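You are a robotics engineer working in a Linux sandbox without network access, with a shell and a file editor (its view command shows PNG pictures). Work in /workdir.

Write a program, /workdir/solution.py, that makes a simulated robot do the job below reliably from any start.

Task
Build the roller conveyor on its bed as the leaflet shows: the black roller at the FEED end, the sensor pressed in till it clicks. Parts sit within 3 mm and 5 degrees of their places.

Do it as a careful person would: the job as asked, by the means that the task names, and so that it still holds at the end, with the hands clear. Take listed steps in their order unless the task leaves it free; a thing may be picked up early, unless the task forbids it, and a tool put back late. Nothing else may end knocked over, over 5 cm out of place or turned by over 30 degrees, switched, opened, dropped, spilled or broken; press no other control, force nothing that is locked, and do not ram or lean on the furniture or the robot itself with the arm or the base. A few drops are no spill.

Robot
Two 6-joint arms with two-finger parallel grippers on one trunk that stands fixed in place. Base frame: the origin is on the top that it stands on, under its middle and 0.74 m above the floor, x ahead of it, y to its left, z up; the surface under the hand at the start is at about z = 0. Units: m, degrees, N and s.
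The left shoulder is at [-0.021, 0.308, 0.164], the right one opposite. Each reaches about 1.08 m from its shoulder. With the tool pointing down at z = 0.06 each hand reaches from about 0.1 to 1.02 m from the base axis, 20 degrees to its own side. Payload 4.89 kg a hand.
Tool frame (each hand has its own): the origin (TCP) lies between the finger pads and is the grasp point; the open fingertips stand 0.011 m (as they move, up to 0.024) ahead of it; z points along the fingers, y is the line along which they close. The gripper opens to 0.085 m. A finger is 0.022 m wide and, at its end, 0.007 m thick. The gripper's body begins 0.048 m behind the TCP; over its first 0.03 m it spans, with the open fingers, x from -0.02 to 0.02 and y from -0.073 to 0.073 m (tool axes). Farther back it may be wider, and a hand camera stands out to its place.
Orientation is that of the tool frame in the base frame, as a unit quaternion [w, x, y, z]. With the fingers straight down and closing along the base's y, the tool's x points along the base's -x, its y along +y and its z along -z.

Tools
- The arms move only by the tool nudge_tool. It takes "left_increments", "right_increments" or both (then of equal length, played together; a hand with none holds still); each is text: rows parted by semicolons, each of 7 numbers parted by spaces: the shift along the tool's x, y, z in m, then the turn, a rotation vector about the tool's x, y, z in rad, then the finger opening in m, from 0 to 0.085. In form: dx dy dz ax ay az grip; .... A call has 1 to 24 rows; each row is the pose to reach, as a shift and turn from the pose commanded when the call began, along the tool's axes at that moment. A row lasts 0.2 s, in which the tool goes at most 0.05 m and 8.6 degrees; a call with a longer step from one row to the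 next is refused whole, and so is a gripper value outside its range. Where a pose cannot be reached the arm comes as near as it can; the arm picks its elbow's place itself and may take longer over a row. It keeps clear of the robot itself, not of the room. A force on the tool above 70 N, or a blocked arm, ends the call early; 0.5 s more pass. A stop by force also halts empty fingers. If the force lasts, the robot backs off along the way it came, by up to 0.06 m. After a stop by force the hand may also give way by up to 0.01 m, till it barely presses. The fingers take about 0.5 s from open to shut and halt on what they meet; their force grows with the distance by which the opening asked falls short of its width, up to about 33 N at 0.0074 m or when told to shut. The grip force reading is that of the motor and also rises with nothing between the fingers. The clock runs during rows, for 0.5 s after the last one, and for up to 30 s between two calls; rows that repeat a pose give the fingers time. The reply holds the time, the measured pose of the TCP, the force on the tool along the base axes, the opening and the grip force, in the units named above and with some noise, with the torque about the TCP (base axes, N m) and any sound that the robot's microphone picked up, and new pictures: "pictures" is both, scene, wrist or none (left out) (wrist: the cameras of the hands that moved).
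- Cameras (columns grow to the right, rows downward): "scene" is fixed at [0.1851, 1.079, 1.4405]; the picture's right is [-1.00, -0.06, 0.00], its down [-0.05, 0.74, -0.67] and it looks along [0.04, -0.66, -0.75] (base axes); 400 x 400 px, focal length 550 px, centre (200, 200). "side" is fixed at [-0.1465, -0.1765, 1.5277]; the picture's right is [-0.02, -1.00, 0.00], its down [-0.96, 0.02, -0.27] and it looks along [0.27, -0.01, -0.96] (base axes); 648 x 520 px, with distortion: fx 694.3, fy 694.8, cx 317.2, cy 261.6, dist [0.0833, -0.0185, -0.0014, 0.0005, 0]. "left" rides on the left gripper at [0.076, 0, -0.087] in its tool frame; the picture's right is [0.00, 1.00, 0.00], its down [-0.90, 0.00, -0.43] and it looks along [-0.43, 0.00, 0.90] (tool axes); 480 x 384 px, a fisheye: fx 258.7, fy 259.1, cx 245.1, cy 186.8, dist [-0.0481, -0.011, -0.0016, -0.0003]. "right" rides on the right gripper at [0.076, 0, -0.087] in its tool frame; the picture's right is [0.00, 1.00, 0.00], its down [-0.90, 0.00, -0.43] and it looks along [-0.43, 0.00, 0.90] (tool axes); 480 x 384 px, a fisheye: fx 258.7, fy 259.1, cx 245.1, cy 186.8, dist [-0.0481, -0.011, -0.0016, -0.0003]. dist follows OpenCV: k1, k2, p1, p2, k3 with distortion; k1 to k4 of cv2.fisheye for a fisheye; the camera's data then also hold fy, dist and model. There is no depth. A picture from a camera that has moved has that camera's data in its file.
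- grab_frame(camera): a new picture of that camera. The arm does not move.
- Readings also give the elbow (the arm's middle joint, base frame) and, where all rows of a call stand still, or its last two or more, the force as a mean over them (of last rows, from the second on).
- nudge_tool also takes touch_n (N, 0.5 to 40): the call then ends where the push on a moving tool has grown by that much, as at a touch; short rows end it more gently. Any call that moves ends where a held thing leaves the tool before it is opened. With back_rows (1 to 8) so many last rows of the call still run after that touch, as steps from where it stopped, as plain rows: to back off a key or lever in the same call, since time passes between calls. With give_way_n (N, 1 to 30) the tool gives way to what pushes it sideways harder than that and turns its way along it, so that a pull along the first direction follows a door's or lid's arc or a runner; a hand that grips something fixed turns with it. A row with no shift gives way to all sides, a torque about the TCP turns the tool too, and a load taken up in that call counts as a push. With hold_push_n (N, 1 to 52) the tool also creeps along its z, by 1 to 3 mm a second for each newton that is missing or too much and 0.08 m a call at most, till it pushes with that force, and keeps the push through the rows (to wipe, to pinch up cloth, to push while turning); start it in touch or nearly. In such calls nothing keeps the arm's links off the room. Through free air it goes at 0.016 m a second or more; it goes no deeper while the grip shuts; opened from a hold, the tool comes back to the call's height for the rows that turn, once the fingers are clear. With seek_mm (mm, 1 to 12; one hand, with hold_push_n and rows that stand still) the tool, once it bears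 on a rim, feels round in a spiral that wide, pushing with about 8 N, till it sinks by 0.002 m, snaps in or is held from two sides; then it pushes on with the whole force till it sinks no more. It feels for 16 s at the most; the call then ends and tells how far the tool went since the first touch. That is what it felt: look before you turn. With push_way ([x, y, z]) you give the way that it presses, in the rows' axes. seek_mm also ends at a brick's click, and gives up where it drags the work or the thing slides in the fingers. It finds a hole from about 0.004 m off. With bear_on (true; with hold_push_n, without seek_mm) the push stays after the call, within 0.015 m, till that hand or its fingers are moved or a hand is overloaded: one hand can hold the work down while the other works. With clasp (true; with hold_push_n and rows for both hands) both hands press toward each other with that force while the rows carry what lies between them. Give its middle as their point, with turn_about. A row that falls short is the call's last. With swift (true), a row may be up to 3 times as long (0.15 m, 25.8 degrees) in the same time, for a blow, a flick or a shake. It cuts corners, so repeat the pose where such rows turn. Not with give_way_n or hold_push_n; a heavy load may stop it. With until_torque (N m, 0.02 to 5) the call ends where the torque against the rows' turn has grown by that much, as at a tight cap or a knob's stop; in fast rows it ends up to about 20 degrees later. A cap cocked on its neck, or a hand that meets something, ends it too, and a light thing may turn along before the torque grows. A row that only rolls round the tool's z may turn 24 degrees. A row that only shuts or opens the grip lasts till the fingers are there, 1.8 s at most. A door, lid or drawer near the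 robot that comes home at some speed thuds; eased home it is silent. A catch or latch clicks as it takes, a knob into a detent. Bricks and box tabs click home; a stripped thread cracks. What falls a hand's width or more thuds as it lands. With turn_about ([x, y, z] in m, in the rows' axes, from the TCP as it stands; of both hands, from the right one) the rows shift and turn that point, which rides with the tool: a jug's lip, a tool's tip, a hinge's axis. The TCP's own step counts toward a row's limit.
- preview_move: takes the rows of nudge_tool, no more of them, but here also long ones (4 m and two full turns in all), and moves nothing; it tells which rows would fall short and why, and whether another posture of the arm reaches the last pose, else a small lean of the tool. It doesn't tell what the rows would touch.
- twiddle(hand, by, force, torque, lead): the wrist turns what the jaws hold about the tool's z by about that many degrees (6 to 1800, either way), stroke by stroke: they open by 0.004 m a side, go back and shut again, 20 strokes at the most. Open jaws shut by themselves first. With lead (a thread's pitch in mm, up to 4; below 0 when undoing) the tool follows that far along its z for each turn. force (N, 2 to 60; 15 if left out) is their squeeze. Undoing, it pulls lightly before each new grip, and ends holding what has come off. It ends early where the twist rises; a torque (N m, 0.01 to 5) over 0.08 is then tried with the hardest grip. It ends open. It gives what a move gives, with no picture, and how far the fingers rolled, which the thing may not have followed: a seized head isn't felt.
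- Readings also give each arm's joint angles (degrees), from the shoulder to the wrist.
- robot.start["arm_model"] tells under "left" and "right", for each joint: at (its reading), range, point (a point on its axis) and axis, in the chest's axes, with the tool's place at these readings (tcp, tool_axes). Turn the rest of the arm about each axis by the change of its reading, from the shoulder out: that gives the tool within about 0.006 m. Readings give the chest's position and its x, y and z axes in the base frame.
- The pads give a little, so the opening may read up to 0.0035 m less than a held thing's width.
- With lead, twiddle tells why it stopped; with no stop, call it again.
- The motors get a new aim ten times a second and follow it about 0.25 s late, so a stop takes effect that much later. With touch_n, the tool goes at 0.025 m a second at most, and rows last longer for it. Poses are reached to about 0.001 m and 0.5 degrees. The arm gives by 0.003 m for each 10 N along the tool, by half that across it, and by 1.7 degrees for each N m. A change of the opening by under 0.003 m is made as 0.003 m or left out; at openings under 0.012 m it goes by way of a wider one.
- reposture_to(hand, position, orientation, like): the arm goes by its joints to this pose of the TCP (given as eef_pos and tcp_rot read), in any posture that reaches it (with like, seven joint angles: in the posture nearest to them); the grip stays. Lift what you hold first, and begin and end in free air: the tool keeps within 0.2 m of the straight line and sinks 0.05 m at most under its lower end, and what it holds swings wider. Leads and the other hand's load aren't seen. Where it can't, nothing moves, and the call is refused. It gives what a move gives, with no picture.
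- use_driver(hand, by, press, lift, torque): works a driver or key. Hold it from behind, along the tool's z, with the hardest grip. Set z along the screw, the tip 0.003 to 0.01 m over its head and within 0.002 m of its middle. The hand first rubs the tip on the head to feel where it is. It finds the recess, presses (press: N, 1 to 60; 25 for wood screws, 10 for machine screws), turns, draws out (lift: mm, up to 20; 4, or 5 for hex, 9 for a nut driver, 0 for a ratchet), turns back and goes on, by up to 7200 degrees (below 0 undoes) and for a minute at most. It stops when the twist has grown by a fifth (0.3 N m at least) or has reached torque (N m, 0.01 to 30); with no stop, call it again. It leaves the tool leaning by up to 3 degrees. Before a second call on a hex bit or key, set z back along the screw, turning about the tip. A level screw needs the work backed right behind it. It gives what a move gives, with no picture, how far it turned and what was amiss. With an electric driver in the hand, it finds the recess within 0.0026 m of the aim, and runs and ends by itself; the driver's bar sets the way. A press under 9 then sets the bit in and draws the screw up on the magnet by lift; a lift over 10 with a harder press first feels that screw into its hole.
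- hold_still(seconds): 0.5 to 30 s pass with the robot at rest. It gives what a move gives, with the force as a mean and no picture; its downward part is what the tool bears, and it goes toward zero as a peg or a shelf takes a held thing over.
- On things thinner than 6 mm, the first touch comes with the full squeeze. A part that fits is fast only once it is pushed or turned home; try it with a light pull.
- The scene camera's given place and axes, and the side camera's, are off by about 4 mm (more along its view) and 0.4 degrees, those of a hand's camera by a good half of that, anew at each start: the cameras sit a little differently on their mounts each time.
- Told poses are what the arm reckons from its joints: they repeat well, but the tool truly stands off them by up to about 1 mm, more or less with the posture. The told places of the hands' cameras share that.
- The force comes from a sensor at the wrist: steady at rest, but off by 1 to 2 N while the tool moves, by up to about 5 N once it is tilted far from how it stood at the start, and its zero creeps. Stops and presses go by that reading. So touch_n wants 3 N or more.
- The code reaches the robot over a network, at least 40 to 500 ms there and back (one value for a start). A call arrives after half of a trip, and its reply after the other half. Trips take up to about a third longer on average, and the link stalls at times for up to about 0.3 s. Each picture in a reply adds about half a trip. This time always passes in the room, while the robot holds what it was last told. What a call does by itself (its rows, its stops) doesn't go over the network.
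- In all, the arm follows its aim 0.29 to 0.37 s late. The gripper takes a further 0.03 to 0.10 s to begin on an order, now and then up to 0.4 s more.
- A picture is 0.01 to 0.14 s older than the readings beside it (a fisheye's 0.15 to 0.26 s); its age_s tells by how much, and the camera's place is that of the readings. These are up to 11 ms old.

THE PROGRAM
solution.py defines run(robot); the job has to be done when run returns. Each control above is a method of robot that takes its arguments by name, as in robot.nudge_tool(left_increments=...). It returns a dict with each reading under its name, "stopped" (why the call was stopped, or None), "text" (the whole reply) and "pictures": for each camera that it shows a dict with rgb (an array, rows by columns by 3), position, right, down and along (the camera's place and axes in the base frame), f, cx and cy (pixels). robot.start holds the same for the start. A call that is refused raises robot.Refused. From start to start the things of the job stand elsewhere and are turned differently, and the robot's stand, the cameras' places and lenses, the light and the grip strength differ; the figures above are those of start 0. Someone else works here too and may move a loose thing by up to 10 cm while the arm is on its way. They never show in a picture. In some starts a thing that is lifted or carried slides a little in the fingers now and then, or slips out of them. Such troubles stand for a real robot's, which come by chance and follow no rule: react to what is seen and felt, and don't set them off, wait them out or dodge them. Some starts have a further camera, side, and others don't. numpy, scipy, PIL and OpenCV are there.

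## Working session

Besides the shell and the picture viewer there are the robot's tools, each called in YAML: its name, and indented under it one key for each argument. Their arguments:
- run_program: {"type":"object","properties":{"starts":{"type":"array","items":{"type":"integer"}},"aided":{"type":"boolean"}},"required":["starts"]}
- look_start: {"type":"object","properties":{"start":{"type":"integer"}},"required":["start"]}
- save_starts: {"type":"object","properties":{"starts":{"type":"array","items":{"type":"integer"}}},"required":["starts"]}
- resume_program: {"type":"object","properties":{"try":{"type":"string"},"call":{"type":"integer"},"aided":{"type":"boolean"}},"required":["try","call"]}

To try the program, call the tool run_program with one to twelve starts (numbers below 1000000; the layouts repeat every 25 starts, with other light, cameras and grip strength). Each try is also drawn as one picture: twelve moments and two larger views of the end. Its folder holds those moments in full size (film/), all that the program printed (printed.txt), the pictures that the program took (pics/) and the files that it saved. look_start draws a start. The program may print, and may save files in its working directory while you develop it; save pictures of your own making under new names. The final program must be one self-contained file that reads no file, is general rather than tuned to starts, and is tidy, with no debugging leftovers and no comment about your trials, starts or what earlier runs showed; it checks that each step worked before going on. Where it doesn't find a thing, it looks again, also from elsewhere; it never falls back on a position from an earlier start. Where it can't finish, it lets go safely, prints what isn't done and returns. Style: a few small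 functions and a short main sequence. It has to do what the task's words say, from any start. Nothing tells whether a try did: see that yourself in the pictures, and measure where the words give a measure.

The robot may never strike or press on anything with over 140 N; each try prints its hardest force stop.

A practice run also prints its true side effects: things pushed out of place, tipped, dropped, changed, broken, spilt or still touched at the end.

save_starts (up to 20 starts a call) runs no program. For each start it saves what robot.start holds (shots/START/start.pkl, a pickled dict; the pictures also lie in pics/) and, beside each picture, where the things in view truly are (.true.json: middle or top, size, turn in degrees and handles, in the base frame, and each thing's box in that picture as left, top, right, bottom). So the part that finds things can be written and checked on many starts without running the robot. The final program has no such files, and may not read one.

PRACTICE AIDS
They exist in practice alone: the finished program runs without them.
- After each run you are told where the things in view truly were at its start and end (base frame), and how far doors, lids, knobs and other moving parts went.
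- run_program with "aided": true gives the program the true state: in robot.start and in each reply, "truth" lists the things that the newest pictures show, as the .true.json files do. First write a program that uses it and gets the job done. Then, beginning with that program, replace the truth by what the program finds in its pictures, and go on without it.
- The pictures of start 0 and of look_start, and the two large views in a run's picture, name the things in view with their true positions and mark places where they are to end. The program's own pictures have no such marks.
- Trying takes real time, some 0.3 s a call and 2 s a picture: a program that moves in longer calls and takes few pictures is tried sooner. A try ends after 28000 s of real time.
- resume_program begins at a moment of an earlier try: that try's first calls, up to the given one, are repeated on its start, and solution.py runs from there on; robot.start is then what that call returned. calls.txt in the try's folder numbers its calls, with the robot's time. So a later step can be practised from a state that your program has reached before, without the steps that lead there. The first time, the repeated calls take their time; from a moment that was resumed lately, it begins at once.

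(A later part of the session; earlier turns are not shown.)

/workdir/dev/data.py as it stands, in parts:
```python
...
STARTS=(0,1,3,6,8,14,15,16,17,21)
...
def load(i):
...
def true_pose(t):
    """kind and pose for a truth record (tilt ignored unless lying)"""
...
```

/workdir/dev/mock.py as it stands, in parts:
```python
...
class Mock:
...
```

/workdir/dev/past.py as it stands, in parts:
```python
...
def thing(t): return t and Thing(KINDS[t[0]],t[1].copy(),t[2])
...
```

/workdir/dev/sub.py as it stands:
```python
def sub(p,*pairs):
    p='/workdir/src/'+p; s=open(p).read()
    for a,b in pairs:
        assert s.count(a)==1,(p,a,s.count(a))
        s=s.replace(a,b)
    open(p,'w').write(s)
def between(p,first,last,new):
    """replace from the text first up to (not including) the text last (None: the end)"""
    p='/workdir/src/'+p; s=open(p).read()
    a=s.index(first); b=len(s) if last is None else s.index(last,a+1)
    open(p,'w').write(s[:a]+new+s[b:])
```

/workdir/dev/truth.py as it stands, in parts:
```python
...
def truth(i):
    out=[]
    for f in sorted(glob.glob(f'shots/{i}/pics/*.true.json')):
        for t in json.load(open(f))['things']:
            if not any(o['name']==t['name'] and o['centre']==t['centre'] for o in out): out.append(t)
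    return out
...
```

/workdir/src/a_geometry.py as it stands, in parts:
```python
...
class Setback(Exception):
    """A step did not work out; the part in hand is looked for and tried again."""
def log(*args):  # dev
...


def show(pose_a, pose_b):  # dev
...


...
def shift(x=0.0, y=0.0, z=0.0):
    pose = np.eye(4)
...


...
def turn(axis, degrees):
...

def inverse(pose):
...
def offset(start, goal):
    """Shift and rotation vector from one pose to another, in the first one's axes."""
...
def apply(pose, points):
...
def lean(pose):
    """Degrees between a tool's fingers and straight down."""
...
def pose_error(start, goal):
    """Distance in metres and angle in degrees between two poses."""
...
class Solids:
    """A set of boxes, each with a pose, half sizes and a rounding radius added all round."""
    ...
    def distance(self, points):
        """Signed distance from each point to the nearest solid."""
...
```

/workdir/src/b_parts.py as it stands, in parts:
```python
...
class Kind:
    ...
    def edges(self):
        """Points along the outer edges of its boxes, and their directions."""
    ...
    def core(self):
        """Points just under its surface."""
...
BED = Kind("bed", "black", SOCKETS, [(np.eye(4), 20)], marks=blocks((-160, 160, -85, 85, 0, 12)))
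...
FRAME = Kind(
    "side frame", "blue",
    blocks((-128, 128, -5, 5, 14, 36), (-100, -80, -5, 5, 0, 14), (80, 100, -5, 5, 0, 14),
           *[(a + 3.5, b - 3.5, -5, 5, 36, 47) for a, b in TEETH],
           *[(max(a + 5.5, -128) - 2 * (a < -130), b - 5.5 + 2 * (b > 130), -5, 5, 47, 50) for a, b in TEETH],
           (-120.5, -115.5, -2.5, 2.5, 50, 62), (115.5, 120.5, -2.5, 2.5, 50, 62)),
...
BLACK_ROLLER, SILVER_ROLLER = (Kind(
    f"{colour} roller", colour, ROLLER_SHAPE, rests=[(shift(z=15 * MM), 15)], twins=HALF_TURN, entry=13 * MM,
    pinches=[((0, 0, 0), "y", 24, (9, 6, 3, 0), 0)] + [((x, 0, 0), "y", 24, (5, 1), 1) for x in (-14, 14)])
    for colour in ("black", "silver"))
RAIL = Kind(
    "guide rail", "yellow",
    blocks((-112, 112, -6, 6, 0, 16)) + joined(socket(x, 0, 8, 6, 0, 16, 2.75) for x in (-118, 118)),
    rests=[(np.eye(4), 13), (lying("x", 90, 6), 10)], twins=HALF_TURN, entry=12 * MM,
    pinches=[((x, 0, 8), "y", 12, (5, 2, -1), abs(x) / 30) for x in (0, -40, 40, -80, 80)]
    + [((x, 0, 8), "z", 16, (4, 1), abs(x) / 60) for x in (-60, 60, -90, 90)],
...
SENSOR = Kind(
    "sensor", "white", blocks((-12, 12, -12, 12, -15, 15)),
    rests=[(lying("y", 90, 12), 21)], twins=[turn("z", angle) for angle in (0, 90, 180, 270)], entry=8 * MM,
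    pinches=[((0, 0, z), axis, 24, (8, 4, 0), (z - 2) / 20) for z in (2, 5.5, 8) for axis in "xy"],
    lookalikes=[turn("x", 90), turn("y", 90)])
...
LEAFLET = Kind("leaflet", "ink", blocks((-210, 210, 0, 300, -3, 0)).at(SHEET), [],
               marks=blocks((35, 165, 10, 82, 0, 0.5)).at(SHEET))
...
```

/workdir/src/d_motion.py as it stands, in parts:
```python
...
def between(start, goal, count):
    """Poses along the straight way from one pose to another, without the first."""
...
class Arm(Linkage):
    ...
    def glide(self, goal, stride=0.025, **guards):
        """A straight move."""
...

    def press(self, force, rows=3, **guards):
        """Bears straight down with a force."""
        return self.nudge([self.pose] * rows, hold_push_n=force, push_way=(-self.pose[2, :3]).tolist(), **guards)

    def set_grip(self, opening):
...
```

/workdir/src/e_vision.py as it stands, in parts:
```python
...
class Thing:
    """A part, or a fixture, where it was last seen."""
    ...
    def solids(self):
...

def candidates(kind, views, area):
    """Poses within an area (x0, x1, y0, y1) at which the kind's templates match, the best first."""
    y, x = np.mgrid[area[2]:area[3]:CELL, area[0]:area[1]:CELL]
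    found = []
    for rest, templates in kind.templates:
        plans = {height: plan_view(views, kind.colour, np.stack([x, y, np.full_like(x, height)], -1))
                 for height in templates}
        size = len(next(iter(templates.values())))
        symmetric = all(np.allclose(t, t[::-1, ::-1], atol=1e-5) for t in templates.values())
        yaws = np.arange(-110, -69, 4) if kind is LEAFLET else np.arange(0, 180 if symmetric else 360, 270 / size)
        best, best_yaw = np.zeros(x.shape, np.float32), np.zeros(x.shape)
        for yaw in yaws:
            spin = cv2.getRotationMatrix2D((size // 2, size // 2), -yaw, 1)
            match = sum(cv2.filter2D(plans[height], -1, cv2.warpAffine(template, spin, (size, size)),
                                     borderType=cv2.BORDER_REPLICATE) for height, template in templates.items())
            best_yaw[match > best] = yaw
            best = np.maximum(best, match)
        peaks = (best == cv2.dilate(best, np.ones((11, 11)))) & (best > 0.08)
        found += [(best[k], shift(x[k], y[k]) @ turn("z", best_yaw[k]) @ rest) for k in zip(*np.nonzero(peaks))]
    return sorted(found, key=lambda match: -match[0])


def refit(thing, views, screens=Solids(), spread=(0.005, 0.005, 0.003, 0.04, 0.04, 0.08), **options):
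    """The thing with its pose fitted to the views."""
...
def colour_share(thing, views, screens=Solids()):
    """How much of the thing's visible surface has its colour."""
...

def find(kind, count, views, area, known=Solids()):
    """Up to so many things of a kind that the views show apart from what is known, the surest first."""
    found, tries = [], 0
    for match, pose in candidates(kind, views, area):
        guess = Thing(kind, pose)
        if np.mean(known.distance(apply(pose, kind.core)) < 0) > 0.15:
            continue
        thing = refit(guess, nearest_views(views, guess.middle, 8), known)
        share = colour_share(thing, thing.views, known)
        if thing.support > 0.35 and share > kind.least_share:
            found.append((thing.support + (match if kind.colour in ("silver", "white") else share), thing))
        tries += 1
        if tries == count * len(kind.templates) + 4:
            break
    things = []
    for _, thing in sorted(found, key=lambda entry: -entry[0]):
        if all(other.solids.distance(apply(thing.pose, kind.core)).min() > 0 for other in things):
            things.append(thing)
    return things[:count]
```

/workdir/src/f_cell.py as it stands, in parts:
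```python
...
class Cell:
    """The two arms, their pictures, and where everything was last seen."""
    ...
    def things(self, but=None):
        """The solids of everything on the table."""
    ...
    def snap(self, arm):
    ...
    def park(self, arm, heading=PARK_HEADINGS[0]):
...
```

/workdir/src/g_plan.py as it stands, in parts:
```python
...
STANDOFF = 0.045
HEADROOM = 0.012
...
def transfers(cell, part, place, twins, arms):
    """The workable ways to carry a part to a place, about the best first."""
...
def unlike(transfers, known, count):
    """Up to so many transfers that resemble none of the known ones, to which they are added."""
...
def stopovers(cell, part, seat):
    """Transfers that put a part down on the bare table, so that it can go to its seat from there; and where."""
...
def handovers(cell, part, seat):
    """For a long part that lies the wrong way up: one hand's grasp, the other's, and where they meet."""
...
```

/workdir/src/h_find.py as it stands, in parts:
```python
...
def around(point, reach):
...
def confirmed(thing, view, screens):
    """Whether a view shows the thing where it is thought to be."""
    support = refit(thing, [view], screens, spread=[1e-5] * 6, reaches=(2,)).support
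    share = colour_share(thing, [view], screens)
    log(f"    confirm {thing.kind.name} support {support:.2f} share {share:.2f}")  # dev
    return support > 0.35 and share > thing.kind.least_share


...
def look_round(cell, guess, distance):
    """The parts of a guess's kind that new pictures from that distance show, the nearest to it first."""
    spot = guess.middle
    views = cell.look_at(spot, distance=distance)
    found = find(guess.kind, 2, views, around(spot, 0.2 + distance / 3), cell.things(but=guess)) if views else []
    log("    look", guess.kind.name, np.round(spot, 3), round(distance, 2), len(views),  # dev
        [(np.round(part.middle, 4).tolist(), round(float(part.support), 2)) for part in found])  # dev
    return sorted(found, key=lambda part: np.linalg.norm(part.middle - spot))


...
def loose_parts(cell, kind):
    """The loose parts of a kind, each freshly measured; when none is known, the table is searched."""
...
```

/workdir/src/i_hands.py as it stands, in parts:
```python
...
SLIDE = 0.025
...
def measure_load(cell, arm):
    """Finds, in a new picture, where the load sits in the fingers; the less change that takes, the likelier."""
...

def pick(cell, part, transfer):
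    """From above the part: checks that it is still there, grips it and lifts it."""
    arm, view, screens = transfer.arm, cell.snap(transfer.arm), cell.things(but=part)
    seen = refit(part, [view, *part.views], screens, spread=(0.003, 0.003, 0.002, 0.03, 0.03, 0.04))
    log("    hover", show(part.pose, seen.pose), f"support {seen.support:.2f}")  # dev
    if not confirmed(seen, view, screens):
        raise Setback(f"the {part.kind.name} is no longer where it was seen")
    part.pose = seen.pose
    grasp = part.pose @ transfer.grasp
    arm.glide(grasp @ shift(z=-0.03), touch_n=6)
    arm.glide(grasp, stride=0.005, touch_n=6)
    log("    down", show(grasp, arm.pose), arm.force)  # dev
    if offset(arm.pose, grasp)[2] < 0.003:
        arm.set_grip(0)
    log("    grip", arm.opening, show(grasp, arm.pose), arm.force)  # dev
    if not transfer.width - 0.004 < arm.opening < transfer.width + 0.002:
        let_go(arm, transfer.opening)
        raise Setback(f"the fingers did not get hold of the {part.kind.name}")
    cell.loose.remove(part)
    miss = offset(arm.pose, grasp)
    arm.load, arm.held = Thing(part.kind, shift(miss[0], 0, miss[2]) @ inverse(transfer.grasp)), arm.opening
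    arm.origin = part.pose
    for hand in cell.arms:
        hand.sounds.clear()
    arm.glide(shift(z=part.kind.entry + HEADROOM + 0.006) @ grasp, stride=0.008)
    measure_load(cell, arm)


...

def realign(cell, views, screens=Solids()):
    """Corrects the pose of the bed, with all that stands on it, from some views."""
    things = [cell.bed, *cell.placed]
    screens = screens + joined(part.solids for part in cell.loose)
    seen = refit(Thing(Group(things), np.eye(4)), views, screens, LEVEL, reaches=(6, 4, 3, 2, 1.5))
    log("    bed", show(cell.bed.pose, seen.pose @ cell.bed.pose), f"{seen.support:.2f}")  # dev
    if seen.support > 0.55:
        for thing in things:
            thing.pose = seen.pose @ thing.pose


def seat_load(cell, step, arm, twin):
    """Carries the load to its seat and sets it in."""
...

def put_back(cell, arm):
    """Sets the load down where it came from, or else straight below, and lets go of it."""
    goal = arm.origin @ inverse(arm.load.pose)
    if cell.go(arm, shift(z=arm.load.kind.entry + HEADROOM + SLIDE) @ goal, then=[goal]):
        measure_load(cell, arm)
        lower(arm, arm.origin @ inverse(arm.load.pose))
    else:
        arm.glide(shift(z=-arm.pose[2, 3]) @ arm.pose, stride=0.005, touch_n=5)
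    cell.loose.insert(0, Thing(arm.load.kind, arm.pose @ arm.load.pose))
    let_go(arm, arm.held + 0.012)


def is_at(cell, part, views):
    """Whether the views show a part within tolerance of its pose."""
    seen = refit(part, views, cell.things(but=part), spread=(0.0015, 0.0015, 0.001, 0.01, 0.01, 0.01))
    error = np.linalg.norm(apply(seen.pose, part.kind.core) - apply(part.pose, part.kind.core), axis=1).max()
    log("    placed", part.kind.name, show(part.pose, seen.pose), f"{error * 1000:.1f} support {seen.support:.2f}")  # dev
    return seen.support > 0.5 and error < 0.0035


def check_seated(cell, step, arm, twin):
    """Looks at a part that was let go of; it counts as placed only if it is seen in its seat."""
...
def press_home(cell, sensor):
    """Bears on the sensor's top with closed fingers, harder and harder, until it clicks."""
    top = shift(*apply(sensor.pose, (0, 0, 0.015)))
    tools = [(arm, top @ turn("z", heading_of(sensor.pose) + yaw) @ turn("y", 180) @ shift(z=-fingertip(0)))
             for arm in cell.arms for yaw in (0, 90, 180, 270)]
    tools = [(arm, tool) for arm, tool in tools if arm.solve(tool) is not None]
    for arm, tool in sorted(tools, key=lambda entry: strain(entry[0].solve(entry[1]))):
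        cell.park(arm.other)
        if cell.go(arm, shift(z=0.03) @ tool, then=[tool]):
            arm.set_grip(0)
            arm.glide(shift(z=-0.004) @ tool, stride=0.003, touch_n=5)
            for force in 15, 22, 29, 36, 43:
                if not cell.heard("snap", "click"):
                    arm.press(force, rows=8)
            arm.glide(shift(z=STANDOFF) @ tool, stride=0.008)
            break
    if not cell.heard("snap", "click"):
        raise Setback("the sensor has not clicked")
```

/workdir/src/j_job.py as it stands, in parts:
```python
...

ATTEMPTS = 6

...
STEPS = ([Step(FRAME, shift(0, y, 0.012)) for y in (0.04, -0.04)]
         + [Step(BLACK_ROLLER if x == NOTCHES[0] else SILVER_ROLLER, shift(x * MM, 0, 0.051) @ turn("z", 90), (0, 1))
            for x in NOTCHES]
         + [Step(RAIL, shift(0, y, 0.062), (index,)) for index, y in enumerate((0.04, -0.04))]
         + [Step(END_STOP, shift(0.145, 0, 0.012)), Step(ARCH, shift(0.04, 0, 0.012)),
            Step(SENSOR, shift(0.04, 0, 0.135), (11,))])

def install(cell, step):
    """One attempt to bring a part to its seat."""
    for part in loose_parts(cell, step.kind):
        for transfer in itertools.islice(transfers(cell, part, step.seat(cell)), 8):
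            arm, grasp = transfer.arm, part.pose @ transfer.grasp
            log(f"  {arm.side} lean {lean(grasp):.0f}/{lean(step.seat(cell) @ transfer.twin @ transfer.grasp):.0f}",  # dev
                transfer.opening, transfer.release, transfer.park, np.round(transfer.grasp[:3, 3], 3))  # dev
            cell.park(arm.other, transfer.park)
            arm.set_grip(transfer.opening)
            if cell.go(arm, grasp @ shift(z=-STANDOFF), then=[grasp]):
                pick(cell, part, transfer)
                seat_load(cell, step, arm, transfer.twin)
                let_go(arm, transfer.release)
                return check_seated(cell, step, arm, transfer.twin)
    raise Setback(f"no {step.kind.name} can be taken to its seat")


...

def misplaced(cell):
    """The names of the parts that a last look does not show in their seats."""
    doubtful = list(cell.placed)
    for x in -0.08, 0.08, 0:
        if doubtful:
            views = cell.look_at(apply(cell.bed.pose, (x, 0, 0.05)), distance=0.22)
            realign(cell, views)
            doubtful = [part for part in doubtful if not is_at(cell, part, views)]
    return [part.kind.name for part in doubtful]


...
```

```bash
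cd /workdir/dev; python - <<'EOF'
from sub import *
between('i_hands.py','def pick(','def realign(','''def grip(cell, part, transfer):
    """From just short of the part: checks that it is still there, and closes the fingers on it."""
    arm, view, screens = transfer.arm, cell.snap(transfer.arm), cell.things(but=part)
    seen = refit(part, [view, *part.views], screens, spread=(0.003, 0.003, 0.002, 0.03, 0.03, 0.04))
    log("    hover", show(part.pose, seen.pose), f"support {seen.support:.2f}")  # dev
    if not confirmed(seen, view, screens):
        raise Setback(f"the {part.kind.name} is no longer where it was seen")
    part.pose = seen.pose
    grasp = part.pose @ transfer.grasp
    if not arm.glide(grasp @ shift(z=-0.03), touch_n=6):
        arm.glide(grasp, stride=0.005, touch_n=6)
    log("    down", show(grasp, arm.pose), arm.force)  # dev
    if offset(arm.pose, grasp)[2] < 0.004:
        arm.set_grip(0)
    log("    grip", arm.opening, show(grasp, arm.pose), arm.force)  # dev
    if not transfer.width - 0.004 < arm.opening < transfer.width + 0.002:
        let_go(arm, transfer.opening)
        raise Setback(f"the fingers did not get hold of the {part.kind.name}")
    miss = offset(arm.pose, grasp)
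    arm.load, arm.held = Thing(part.kind, shift(miss[0], 0, miss[2]) @ inverse(transfer.grasp)), arm.opening
    arm.origin = part.pose


def approach(cell, part, transfer):
    """Brings the open hand to just short of its grasp; tells whether there was a way."""
    grasp = part.pose @ transfer.grasp
    transfer.arm.set_grip(transfer.opening)
    return cell.go(transfer.arm, grasp @ shift(z=-STANDOFF), then=[grasp])


def fetch(cell, part, transfer):
    """Takes up a loose part and measures it in the fingers; tells whether there was a way to it."""
    arm = transfer.arm
    log(f"  {arm.side} lean {lean(part.pose @ transfer.grasp):.0f}", transfer.opening, transfer.release, transfer.park,  # dev
        np.round(transfer.grasp[:3, 3], 3))  # dev
    cell.park(arm.other, transfer.park)
    if not approach(cell, part, transfer):
        return False
    grip(cell, part, transfer)
    cell.loose.remove(part)
    for hand in cell.arms:
        hand.sounds.clear()
    arm.glide(shift(z=part.kind.entry + HEADROOM + 0.006) @ arm.pose, stride=0.008)
    measure_load(cell, arm)
    return True


def let_go(arm, opening):
    arm.load = None
    arm.set_grip(opening)
    arm.glide(arm.pose @ shift(z=-STANDOFF), stride=0.015)


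def hand_over(cell, give, take, pose):
    """Carries the load to a pose in the air, where the other hand takes it."""
    giver, taker = give.arm, take.arm
    if not cell.go(giver, pose @ inverse(giver.load.pose)):
        raise Setback("there is no way to the handover")
    view = measure_load(cell, giver)
    part = Thing(giver.load.kind, giver.pose @ giver.load.pose, views=[view])
    if not approach(cell, part, take):
        raise Setback("the other hand finds no way to the handover")
    grip(cell, part, take)
    taker.origin = None
    let_go(giver, give.opening)
    cell.park(giver, take.park)
    measure_load(cell, taker)


def lower(arm, goal):
    """Lowers the load into its seat, feeling round if it bears on a rim; tells whether it got there."""
    entry = arm.load.kind.entry
    arm.glide(shift(z=entry + HEADROOM + SLIDE) @ goal)
    if not arm.glide(shift(z=entry + 0.004) @ goal, stride=0.004, touch_n=6):
        arm.glide(shift(z=-0.003) @ goal, stride=0.002, touch_n=6)
    log("    lowered", np.round((arm.pose[:3, 3] - goal[:3, 3]) * 1000, 1), arm.force)  # dev
    if arm.pose[2, 3] > goal[2, 3] + 0.003:
        arm.press(10)
        log("    pressed", np.round((arm.pose[:3, 3] - goal[:3, 3]) * 1000, 1), arm.force)  # dev
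    if goal[2, 3] + 0.65 * entry < arm.pose[2, 3] < goal[2, 3] + entry + 0.004:
        arm.press(10, seek_mm=4)
        log("    sought", np.round((arm.pose[:3, 3] - goal[:3, 3]) * 1000, 1), arm.force, pose_error(arm.pose, goal)[1])  # dev
    return arm.pose[2, 3] < goal[2, 3] + 0.65 * entry


''')
between('i_hands.py','def put_back(','def is_at(','''def put_down(cell, arm, pose):
    """Sets the load down at a pose, or else straight below the hand, and lets go of it."""
    rise = shift(z=arm.load.kind.entry + HEADROOM + SLIDE)
    goal = arm.pose
    if pose is not None and cell.go(arm, rise @ pose @ inverse(arm.load.pose), then=[pose @ inverse(arm.load.pose)]):
        measure_load(cell, arm)
        goal = pose @ inverse(arm.load.pose)
        arm.glide(rise @ goal)
    else:
        cell.fallen.add(arm.load.kind)
    lowest = Thing(arm.load.kind, goal @ arm.load.pose).lowest
    arm.glide(shift(z=-lowest - 0.003) @ goal, stride=0.003, touch_n=4)
    cell.loose.insert(0, Thing(arm.load.kind, arm.pose @ arm.load.pose))
    let_go(arm, arm.held + 0.012)


''')
sub('d_motion.py',("def press(self, force, rows=3, **guards):","def press(self, force, **guards):"),("[self.pose] * rows, hold","[self.pose] * 8, hold"))
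sub('i_hands.py',("arm.press(force, rows=8)","arm.press(force)"))
between('j_job.py','def install(','def misplaced(','''def deliver(cell, step, transfer):
    seat_load(cell, step, transfer.arm, transfer.twin)
    let_go(transfer.arm, transfer.release)
    check_seated(cell, step, transfer.arm, transfer.twin)


def has_landed(cell, step, part):
    """Whether a part lies in its seat already, as after a slip just above it."""
    for twin in step.kind.twins:
        seated = Thing(step.kind, step.seat(cell) @ twin)
        if seated.solids.distance(apply(part.pose, step.kind.core)).max() < 0.001:
            cell.loose.remove(part)
            cell.placed.append(seated)
            return True
    return False


def install(cell, step):
    """One attempt to bring a part to its seat: directly, or turned over by way of the other hand or the table."""
    for part in loose_parts(cell, step.kind):
        seat = step.seat(cell)
        if has_landed(cell, step, part):
            return None
        for transfer in unlike(transfers(cell, part, seat, step.kind.twins, cell.arms), cell.tried, 10):
            if fetch(cell, part, transfer):
                return deliver(cell, step, transfer)
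        if step.kind in (FRAME, RAIL):
            for give, take, pose in handovers(cell, part, seat):
                log("  handover", np.round(pose[:3, 3], 2), np.round(take.grasp[:3, 3], 3))  # dev
                if fetch(cell, part, give):
                    hand_over(cell, give, take, pose)
                    return deliver(cell, step, take)
        else:
            for transfer, pose in stopovers(cell, part, seat):
                log("  stopover", np.round(pose[:3, 3], 2), round(pose[2, 2], 1))  # dev
                if fetch(cell, part, transfer):
                    put_down(cell, transfer.arm, pose)
                    raise Moved(f"the {step.kind.name} was set down to be taken anew")
    cell.tried.clear()
    raise Setback(f"no {step.kind.name} can be taken to its seat")


def recover(cell):
    """Empties the hands after a setback; a part that fell will be looked for under the hand."""
    for arm in cell.arms:
        try:
            if arm.load and not arm.lost_load:
                put_down(cell, arm, arm.origin)
        except Setback as setback:
            print(f"Setback: {setback}.")
        if arm.lost_load:
            kind, (x, y, _) = arm.load.kind, apply(arm.pose, arm.load.middle)
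            cell.loose.insert(0, Thing(kind, shift(x, y, 0.02) @ shift(*-kind.core.mean(0))))
            cell.fallen.add(kind)
            cell.tried.clear()
            let_go(arm, arm.held + 0.012)


def persist(cell, action, *arguments):
    """Tries an action again after each setback, a few times."""
    cell.tried.clear()
    for attempt in range(ATTEMPTS):
        try:
            return action(cell, *arguments)
        except Setback as setback:
            print(f"Setback: {setback}.")
            recover(cell)
            if attempt == ATTEMPTS - 1 or any(arm.load for arm in cell.arms):
                raise


''')
sub('j_job.py',('''                    raise Moved(f"the {step.kind.name} was set down to be taken anew")''','''                    cell.tried.clear()
                    raise Setback(f"the {step.kind.name} had to be set down, to be taken anew")'''),("ATTEMPTS = 6","ATTEMPTS = 10"))
sub('h_find.py',("return support > 0.35 and share","return support > (0.15 if thing.kind is SILVER_ROLLER else 0.35) and share"),
("around(spot, 0.2 + distance / 3), cell.things(but=guess)) if views else []","around(spot, 0.2 + distance / 3), cell.things(but=guess),\n                 guess.kind in cell.fallen) if views else []"))
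sub('e_vision.py',('''def candidates(kind, views, area):
    """Poses within an area (x0, x1, y0, y1) at which the kind's templates match, the best first."""''','''def candidates(kind, views, area, lifts):
    """Poses within an area (x0, x1, y0, y1), so high off the table, at which templates match; the best first."""'''),
("    for rest, templates in kind.templates:\n","    for (rest, templates), lift in itertools.product(kind.templates, lifts):\n"),
("np.full_like(x, height)], -1))\n                 for height in templates}","np.full_like(x, height + lift)], -1))\n                 for height in templates}"),
("shift(x[k], y[k]) @ turn","shift(x[k], y[k], lift) @ turn"),
('''def find(kind, count, views, area, known=Solids()):
    """Up to so many things of a kind that the views show apart from what is known, the surest first."""''',
'''def fit_askew(guess, views, screens):
    """The best fit of a thing that may lean on something, from starts that are tilted along it and across it."""
    points = apply(guess.pose, guess.kind.core) - guess.middle
    along = np.linalg.svd(points[:, :2], full_matrices=False)[2][0]
    axes = shift(*guess.middle) @ turn("z", np.degrees(np.arctan2(along[1], along[0])))
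    starts = [axes @ turn("y", pitch) @ turn("x", roll) @ inverse(axes) @ guess.pose
              for pitch in (0, -8, 8, -18, 18) for roll in ((0, -22, 22) if guess.kind.edges[0].size else (0,))]
    fits = [refit(Thing(guess.kind, pose), views, screens, (0.008, 0.008, 0.008, 0.1, 0.1, 0.1),
                  reaches=(12, 9, 7, 5, 3, 2, 1.5)) for pose in starts]
    return max(fits, key=lambda fit: fit.support + colour_share(fit, views, screens) / 2 - 10 * max(-fit.lowest, 0))


def find(kind, count, views, area, known=Solids(), fallen=False):
    """Up to so many things of a kind that the views show apart from what is known, the surest first."""'''),
("candidates(kind, views, area):","candidates(kind, views, area, np.arange(0, 0.08, 0.013) if fallen else [0]):"),
("thing = refit(guess, nearest","thing = (fit_askew if fallen else refit)(guess, nearest"),
("if tries == count * len(kind.templates) + 4:","if tries == count * len(kind.templates) + (8 if fallen else 4):"))
EOF
cat > t6.py <<'EOF'
# planner on the true layouts
from data import *
from j_job import *
from truth import truth
from mock import Mock
import os,time; os.chdir('/workdir')
def cell_of(i):
    T=truth(i)
    if i in STARTS: T=load(i)[2]
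    N={t['name']:t for t in T}
    if 'conveyor bed' not in N or 'leaflet' not in N: return None
    c=Cell(Mock(i)); c.bed=Thing(*true_pose(N['conveyor bed'])); L=N['leaflet']
    c.leaflet=Thing(LEAFLET,shift(*L['centre'][:2])@turn('z',L['yaw'])@shift(0,-0.096))
    for t in T:
        k,p=true_pose(t)
        if t['name']=='sensor arch' and t['tilt']>60: p=shift(*t['centre'])@turn('z',t['yaw'])@turn('y',86)@shift(z=-.058)
        if k and k is not BED: c.loose.append(Thing(k,p))
    c.bare_spots=[part.middle for part in c.loose if part.kind in (SENSOR, RAIL)]
    return c
def desc(p,S,tr): return f':{tr.arm.side[0]}{lean(p.pose@tr.grasp):.0f}/{lean(S@tr.twin@tr.grasp):.0f}'+(f'p{tr.park}' if tr.park!=0.3 else '')
if __name__=='__main__':
  for i in [int(a) for a in sys.argv[1:]] or range(25):
    c=cell_of(i)
    if not c: print(i,'incomplete'); continue
    out=[]; t0=time.time()
    for st in STEPS:
        k=st.kind; S=st.seat(c); P=[t for t in c.loose if t.kind is k]
        if not P: out.append(k.name[:3]+'?')
        else:
            p=P[0]; tr=next(transfers(c,p,S,k.twins,c.arms),None)
            if tr: out.append(k.name[:3]+desc(p,S,tr))
            else:
                c.tried=[]; so=next(stopovers(c,p,S),None); out.append(k.name[:3]+f':NONE{p.pose[:2,3]}'+(f' stop{so[1][:3,3].round(2)}'+desc(p,so[1]@inverse(so[0].twin),so[0]) if so else ''))
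            c.loose.remove(p)
        c.placed.append(Thing(k,S))
    print(i,f'{time.time()-t0:.0f}s',*out,flush=True)
EOF
(python t6.py 0 1 2 3 4 5 6 7 8 9 10 11 12 > /tmp/a.txt &  python t6.py 13 14 15 16 17 18 19 20 21 22 23 24 > /tmp/b.txt; wait); cat /tmp/a.txt /tmp/b.txt
```

```text
0 6s sid:r0/0 sid:r0/0 bla:r0/0 sil:r0/0 sil:r0/0 sil:r0/0 sil:r0/0p1.2 sil:r0/0 gui:r30/30 gui:r0/0 end:r0/0 sen:r0/0 sen:l15/75
1 36s sid:r0/0 sid:r0/0 bla:r0/0p2.0 sil:r0/0p2.0 sil:r0/0 sil:l30/0 sil:r0/0 sil:r0/0p2.0 gui:l15/15p2.0 gui:l0/0 end:r0/0 sen:l0/0 sen:l15/75
2 incomplete
3 26s sid:r0/0 sid:r0/0 bla:r0/0p2.0 sil:r0/0p2.0 sil:r0/0p1.2 sil:l15/15 sil:r15/15 sil:r0/0p2.0 gui:l0/0 gui:l0/0 end:l0/0 sen:l26/60 sen:l15/75
4 incomplete
5 incomplete
6 5s sid:r0/0 sid:r0/0 bla:r0/0p2.0 sil:r0/0p2.0 sil:l0/0 sil:l0/0 sil:r0/0 sil:r0/0p2.0 gui:l0/0 gui:l0/0p2.0 end:r0/0 sen:l0/0 sen:r0/90
7 incomplete
8 56s sid:r0/0 sid:r0/0 bla:r15/15 sil:l30/30 sil:r15/0p2.0 sil:l30/30 sil:l30/30 sil:r15/15p-0.5 gui:l15/15p2.0 gui:l0/0 end:l0/0 sen:l0/0 sen:l15/75
9 incomplete
10 incomplete
11 incomplete
12 40s sid:r0/0 sid:r0/0 bla:l15/15 sil:l30/30 sil:r0/0p2.0 sil:l0/0 sil:r0/0p-0.5 sil:r30/0p-0.5 gui:l0/0p2.0 gui:r0/0 end:l0/0 sen:l0/0 sen:l15/75
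13 incomplete
14 30s sid:r0/0 sid:r0/0 bla:r15/15 sil:r0/0p2.0 sil:r0/0p2.0 sil:l30/0 sil:r15/15 sil:r15/15 gui:l0/0p2.0 gui:l0/0p2.0 end:l0/0 sen:l0/0 sen:l15/75
15 6s sid:r0/0 sid:r0/0 bla:r0/0 sil:r0/0 sil:l0/0 sil:r0/0p2.0 sil:r0/0p1.2 sil:r0/0 gui:r15/15 gui:r15/15 end:r0/0 sen:r0/0 sen:l15/75
16 18s sid:r0/0 sid:r0/0 bla:r15/15 sil:r21/15p-0.5 sil:r0/0p2.0 sil:l15/15 sil:l15/15 sil:r0/0p-0.5 gui:l0/0p1.2 gui:l0/0p2.0 end:r0/0 sen:l0/0 sen:l15/75
17 19s sid:r0/0 sid:r0/0 bla:l15/15 sil:r15/15 sil:r15/0p2.0 sil:l0/0 sil:l15/15 sil:l15/15 gui:l0/0p2.0 gui:l0/0 end:l0/0 sen:l0/0 sen:l15/75
18 incomplete
19 22s sid:r0/0 sid:r0/0 bla:l15/15 sil:r15/15 sil:r15/15p2.0 sil:l15/0 sil:l15/15 sil:r0/0p-0.5 gui:l0/0p1.2 gui:l0/0p-0.5 end:l0/0 sen:l0/0 sen:l15/75
20 incomplete
21 45s sid:r0/0 sid:r0/0 bla:l15/15 sil:r15/15p2.0 sil:r0/0p2.0 sil:l30/0 sil:r0/0p-0.5 sil:r15/15 gui:r0/0 gui:l0/0p2.0 end:r0/0 sen:l0/0 sen:NONE[0.409 0.213] stop[ 0.09 -0.21  0.01]:l0/0p2.0
22 incomplete
23 incomplete
24 incomplete
```

```bash
cd /workdir && ls -la . src dev runs && wc -l src/*.py
```

```text
.:
total 40
drwxr-xr-x  8 agent agent 4096 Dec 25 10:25 .
drwxr-xr-x 22 root  root  4096 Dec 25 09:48 ..
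drwxr-xr-x  3 agent agent 4096 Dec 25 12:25 dev
drwxr-xr-x  2 agent agent 4096 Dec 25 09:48 pics
drwxr-xr-x 36 agent agent 4096 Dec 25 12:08 runs
drwxr-xr-x 27 agent agent 4096 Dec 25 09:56 shots
-rw-r--r--  1 agent agent  161 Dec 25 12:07 solution.py
drwxr-xr-x  3 agent agent 4096 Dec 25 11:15 src
drwxr-xr-x  3 agent agent 4096 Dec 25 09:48 start0

dev:
total 14728
drwxr-xr-x 3 agent agent    4096 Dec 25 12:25 .
drwxr-xr-x 8 agent agent    4096 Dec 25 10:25 ..
drwxr-xr-x 2 agent agent    4096 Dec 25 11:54 __pycache__
-rw-r--r-- 1 agent agent    1964 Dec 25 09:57 base.py
-rw-r--r-- 1 agent agent    1246 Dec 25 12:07 brief.py
-rw-r--r-- 1 agent agent     802 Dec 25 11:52 build.py
-rw-r--r-- 1 agent agent     200 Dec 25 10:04 calR13.npy
-rw-r--r-- 1 agent agent     714 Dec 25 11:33 calls.py
-rw-r--r-- 1 agent agent    3289 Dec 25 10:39 data.py
-rw-r--r-- 1 agent agent 4488801 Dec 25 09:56 m1.png
-rw-r--r-- 1 agent agent 4682176 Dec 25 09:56 m2.png
-rw-r--r-- 1 agent agent     882 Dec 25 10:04 m2.py
-rw-r--r-- 1 agent agent 3615829 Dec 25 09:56 m3.png
-rw-r--r-- 1 agent agent    1396 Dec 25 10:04 m3.py
-rw-r--r-- 1 agent agent     551 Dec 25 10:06 m4.py
-rw-r--r-- 1 agent agent    1234 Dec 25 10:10 m5.py
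-rw-r--r-- 1 agent agent    1083 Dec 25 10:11 m6.py
-rw-r--r-- 1 agent agent    1046 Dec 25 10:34 m7.py
-rw-r--r-- 1 agent agent     858 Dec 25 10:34 m8.py
-rw-r--r-- 1 agent agent     932 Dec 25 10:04 m_bed.py
-rw-r--r-- 1 agent agent    4959 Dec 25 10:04 meas.py
-rw-r--r-- 1 agent agent     374 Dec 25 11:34 mkstates.py
-rw-r--r-- 1 agent agent    1564 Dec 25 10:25 mock.py
-rw-r--r-- 1 agent agent     879 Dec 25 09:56 mont.py
-rw-r--r-- 1 agent agent    1942 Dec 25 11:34 past.py
-rw-r--r-- 1 agent agent     345 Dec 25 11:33 pics.py
-rw-r--r-- 1 agent agent     453 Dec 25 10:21 prev.py
-rw-r--r-- 1 agent agent    1869 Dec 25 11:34 rec.py
-rw-r--r-- 1 agent agent    2060 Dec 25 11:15 replay.py
-rw-r--r-- 1 agent agent     583 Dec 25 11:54 resume.py
-rw-r--r-- 1 agent agent     213 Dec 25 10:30 show_survey.py
-rw-r--r-- 1 agent agent     451 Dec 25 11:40 sub.py
-rw-r--r-- 1 agent agent     512 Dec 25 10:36 t1.py
-rw-r--r-- 1 agent agent    1423 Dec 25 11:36 t10.py
-rw-r--r-- 1 agent agent    2149 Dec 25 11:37 t11.py
-rw-r--r-- 1 agent agent     297 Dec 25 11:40 t12.py
-rw-r--r-- 1 agent agent    1791 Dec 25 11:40 t13.py
-rw-r--r-- 1 agent agent     523 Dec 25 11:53 t14.py
-rw-r--r-- 1 agent agent     690 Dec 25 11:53 t15.py
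-rw-r--r-- 1 agent agent     354 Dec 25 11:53 t16.py
-rw-r--r-- 1 agent agent    1164 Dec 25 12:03 t17.py
-rw-r--r-- 1 agent agent    2254 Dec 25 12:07 t18.py
-rw-r--r-- 1 agent agent    1600 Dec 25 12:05 t19.py
-rw-r--r-- 1 agent agent    2162 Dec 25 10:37 t2.py
-rw-r--r-- 1 agent agent    1260 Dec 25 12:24 t20.py
-rw-r--r-- 1 agent agent    1293 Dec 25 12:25 t21.py
-rw-r--r-- 1 agent agent     363 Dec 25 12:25 t22.py
-rw-r--r-- 1 agent agent     849 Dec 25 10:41 t3.py
-rw-r--r-- 1 agent agent     628 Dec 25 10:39 t4.py
-rw-r--r-- 1 agent agent    1042 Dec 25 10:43 t5.py
-rw-r--r-- 1 agent agent    1716 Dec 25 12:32 t6.py
-rw-r--r-- 1 agent agent     544 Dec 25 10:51 t7.py
-rw-r--r-- 1 agent agent     746 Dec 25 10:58 t8.py
-rw-r--r-- 1 agent agent    1161 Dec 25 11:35 t9.py
-rw-r--r-- 1 agent agent     767 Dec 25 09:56 truth.py
-rw-r--r-- 1 agent agent  961272 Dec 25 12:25 v.png
-rw-r--r-- 1 agent agent 1101630 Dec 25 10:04 v2.png
-rw-r--r-- 1 agent agent     745 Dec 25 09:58 view.py
-rw-r--r-- 1 agent agent     161 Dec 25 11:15 wrapper.py

runs:
total 144
drwxr-xr-x 36 agent agent 4096 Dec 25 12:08 .
drwxr-xr-x  8 agent agent 4096 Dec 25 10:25 ..
drwxr-xr-x  4 agent agent 4096 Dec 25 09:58 003_start13
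drwxr-xr-x  4 agent agent 4096 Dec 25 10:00 004_start13
drwxr-xr-x  4 agent agent 4096 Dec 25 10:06 005_start13
drwxr-xr-x  4 agent agent 4096 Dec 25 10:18 006_start13
drwxr-xr-x  4 agent agent 4096 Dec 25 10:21 007_start13
drwxr-xr-x  4 agent agent 4096 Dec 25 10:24 008_start0
drwxr-xr-x  4 agent agent 4096 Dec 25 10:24 008_start21
drwxr-xr-x  4 agent agent 4096 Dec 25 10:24 008_start3
drwxr-xr-x  4 agent agent 4096 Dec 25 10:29 009_start0
drwxr-xr-x  4 agent agent 4096 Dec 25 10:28 009_start1
drwxr-xr-x  4 agent agent 4096 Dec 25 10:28 009_start14
drwxr-xr-x  4 agent agent 4096 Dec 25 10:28 009_start15
drwxr-xr-x  4 agent agent 4096 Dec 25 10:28 009_start16
drwxr-xr-x  4 agent agent 4096 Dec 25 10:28 009_start17
drwxr-xr-x  4 agent agent 4096 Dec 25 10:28 009_start21
drwxr-xr-x  4 agent agent 4096 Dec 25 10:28 009_start3
drwxr-xr-x  4 agent agent 4096 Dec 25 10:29 009_start6
drwxr-xr-x  4 agent agent 4096 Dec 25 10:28 009_start8
drwxr-xr-x  4 agent agent 4096 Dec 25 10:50 010_start17
drwxr-xr-x  4 agent agent 4096 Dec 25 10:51 011_start17
drwxr-xr-x  4 agent agent 4096 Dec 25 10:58 012_start17
drwxr-xr-x  4 agent agent 4096 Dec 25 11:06 013_start17
drwxr-xr-x  3 agent agent 4096 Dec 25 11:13 014_start17
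drwxr-xr-x  4 agent agent 4096 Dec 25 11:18 015_start0
drwxr-xr-x  4 agent agent 4096 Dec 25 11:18 015_start17
drwxr-xr-x  4 agent agent 4096 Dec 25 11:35 016_start0
drwxr-xr-x  4 agent agent 4096 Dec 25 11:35 016_start17
drwxr-xr-x  4 agent agent 4096 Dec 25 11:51 017_start0
drwxr-xr-x  4 agent agent 4096 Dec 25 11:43 017_start1
drwxr-xr-x  4 agent agent 4096 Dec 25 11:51 017_start2
drwxr-xr-x  3 agent agent 4096 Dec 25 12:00 018_start0
drwxr-xr-x  4 agent agent 4096 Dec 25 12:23 019_start26
drwxr-xr-x  4 agent agent 4096 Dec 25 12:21 019_start28
drwxr-xr-x  4 agent agent 4096 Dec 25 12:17 019_start46

src:
total 116
drwxr-xr-x 3 agent agent  4096 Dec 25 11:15 .
drwxr-xr-x 8 agent agent  4096 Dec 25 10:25 ..
drwxr-xr-x 2 agent agent  4096 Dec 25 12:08 __pycache__
-rw-r--r-- 1 agent agent  8435 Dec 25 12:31 a_geometry.py
-rw-r--r-- 1 agent agent  9852 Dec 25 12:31 b_parts.py
-rw-r--r-- 1 agent agent  6553 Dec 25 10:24 c_arm.py
-rw-r--r-- 1 agent agent 11069 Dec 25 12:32 d_motion.py
-rw-r--r-- 1 agent agent 14350 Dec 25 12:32 e_vision.py
-rw-r--r-- 1 agent agent  7487 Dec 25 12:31 f_cell.py
-rw-r--r-- 1 agent agent  8126 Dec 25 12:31 g_plan.py
-rw-r--r-- 1 agent agent  4720 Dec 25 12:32 h_find.py
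-rw-r--r-- 1 agent agent 10189 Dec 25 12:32 i_hands.py
-rw-r--r-- 1 agent agent  5209 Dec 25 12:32 j_job.py
  211 src/a_geometry.py
  190 src/b_parts.py
  133 src/c_arm.py
  225 src/d_motion.py
  280 src/e_vision.py
  143 src/f_cell.py
  155 src/g_plan.py
  101 src/h_find.py
  213 src/i_hands.py
  128 src/j_job.py
 1779 total
```

```bash
cd /workdir && cat dev/build.py && cat solution.py
```

```text
"""build.py [final]: concatenates src into solution.py (final) or restores the dev wrapper"""
import re,sys,shutil
ORDER='a_geometry c_arm b_parts d_motion e_vision f_cell g_plan h_find i_hands j_job'.split()
def text():
    out=[]
    for name in ORDER:
        lines=[l for l in open(f'/workdir/src/{name}.py').read().split('\n') if not re.match(r'from [a-z]_\w+ import \*',l) and not l.endswith('# dev')]
        out.append('\n'.join(lines).strip('\n'))
    s='\n\n\n'.join(out)+'\n'
    return re.sub(r'\n{4,}','\n\n\n',s)
if __name__=='__main__':
    if sys.argv[1:]==['final']:
        s=text(); compile(s,'solution.py','exec'); open('/workdir/solution.py','w').write(s); print(len(s.split('\n')),'lines')
    else: shutil.copy('/workdir/dev/wrapper.py','/workdir/solution.py'); print('wrapper')
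import sys; sys.path[:0]=['/workdir/dev','/workdir/src']
import j_job, rec
def run(robot):
    r=rec.Recorder(robot)
    try: j_job.run(r)
    finally: r.save()
```

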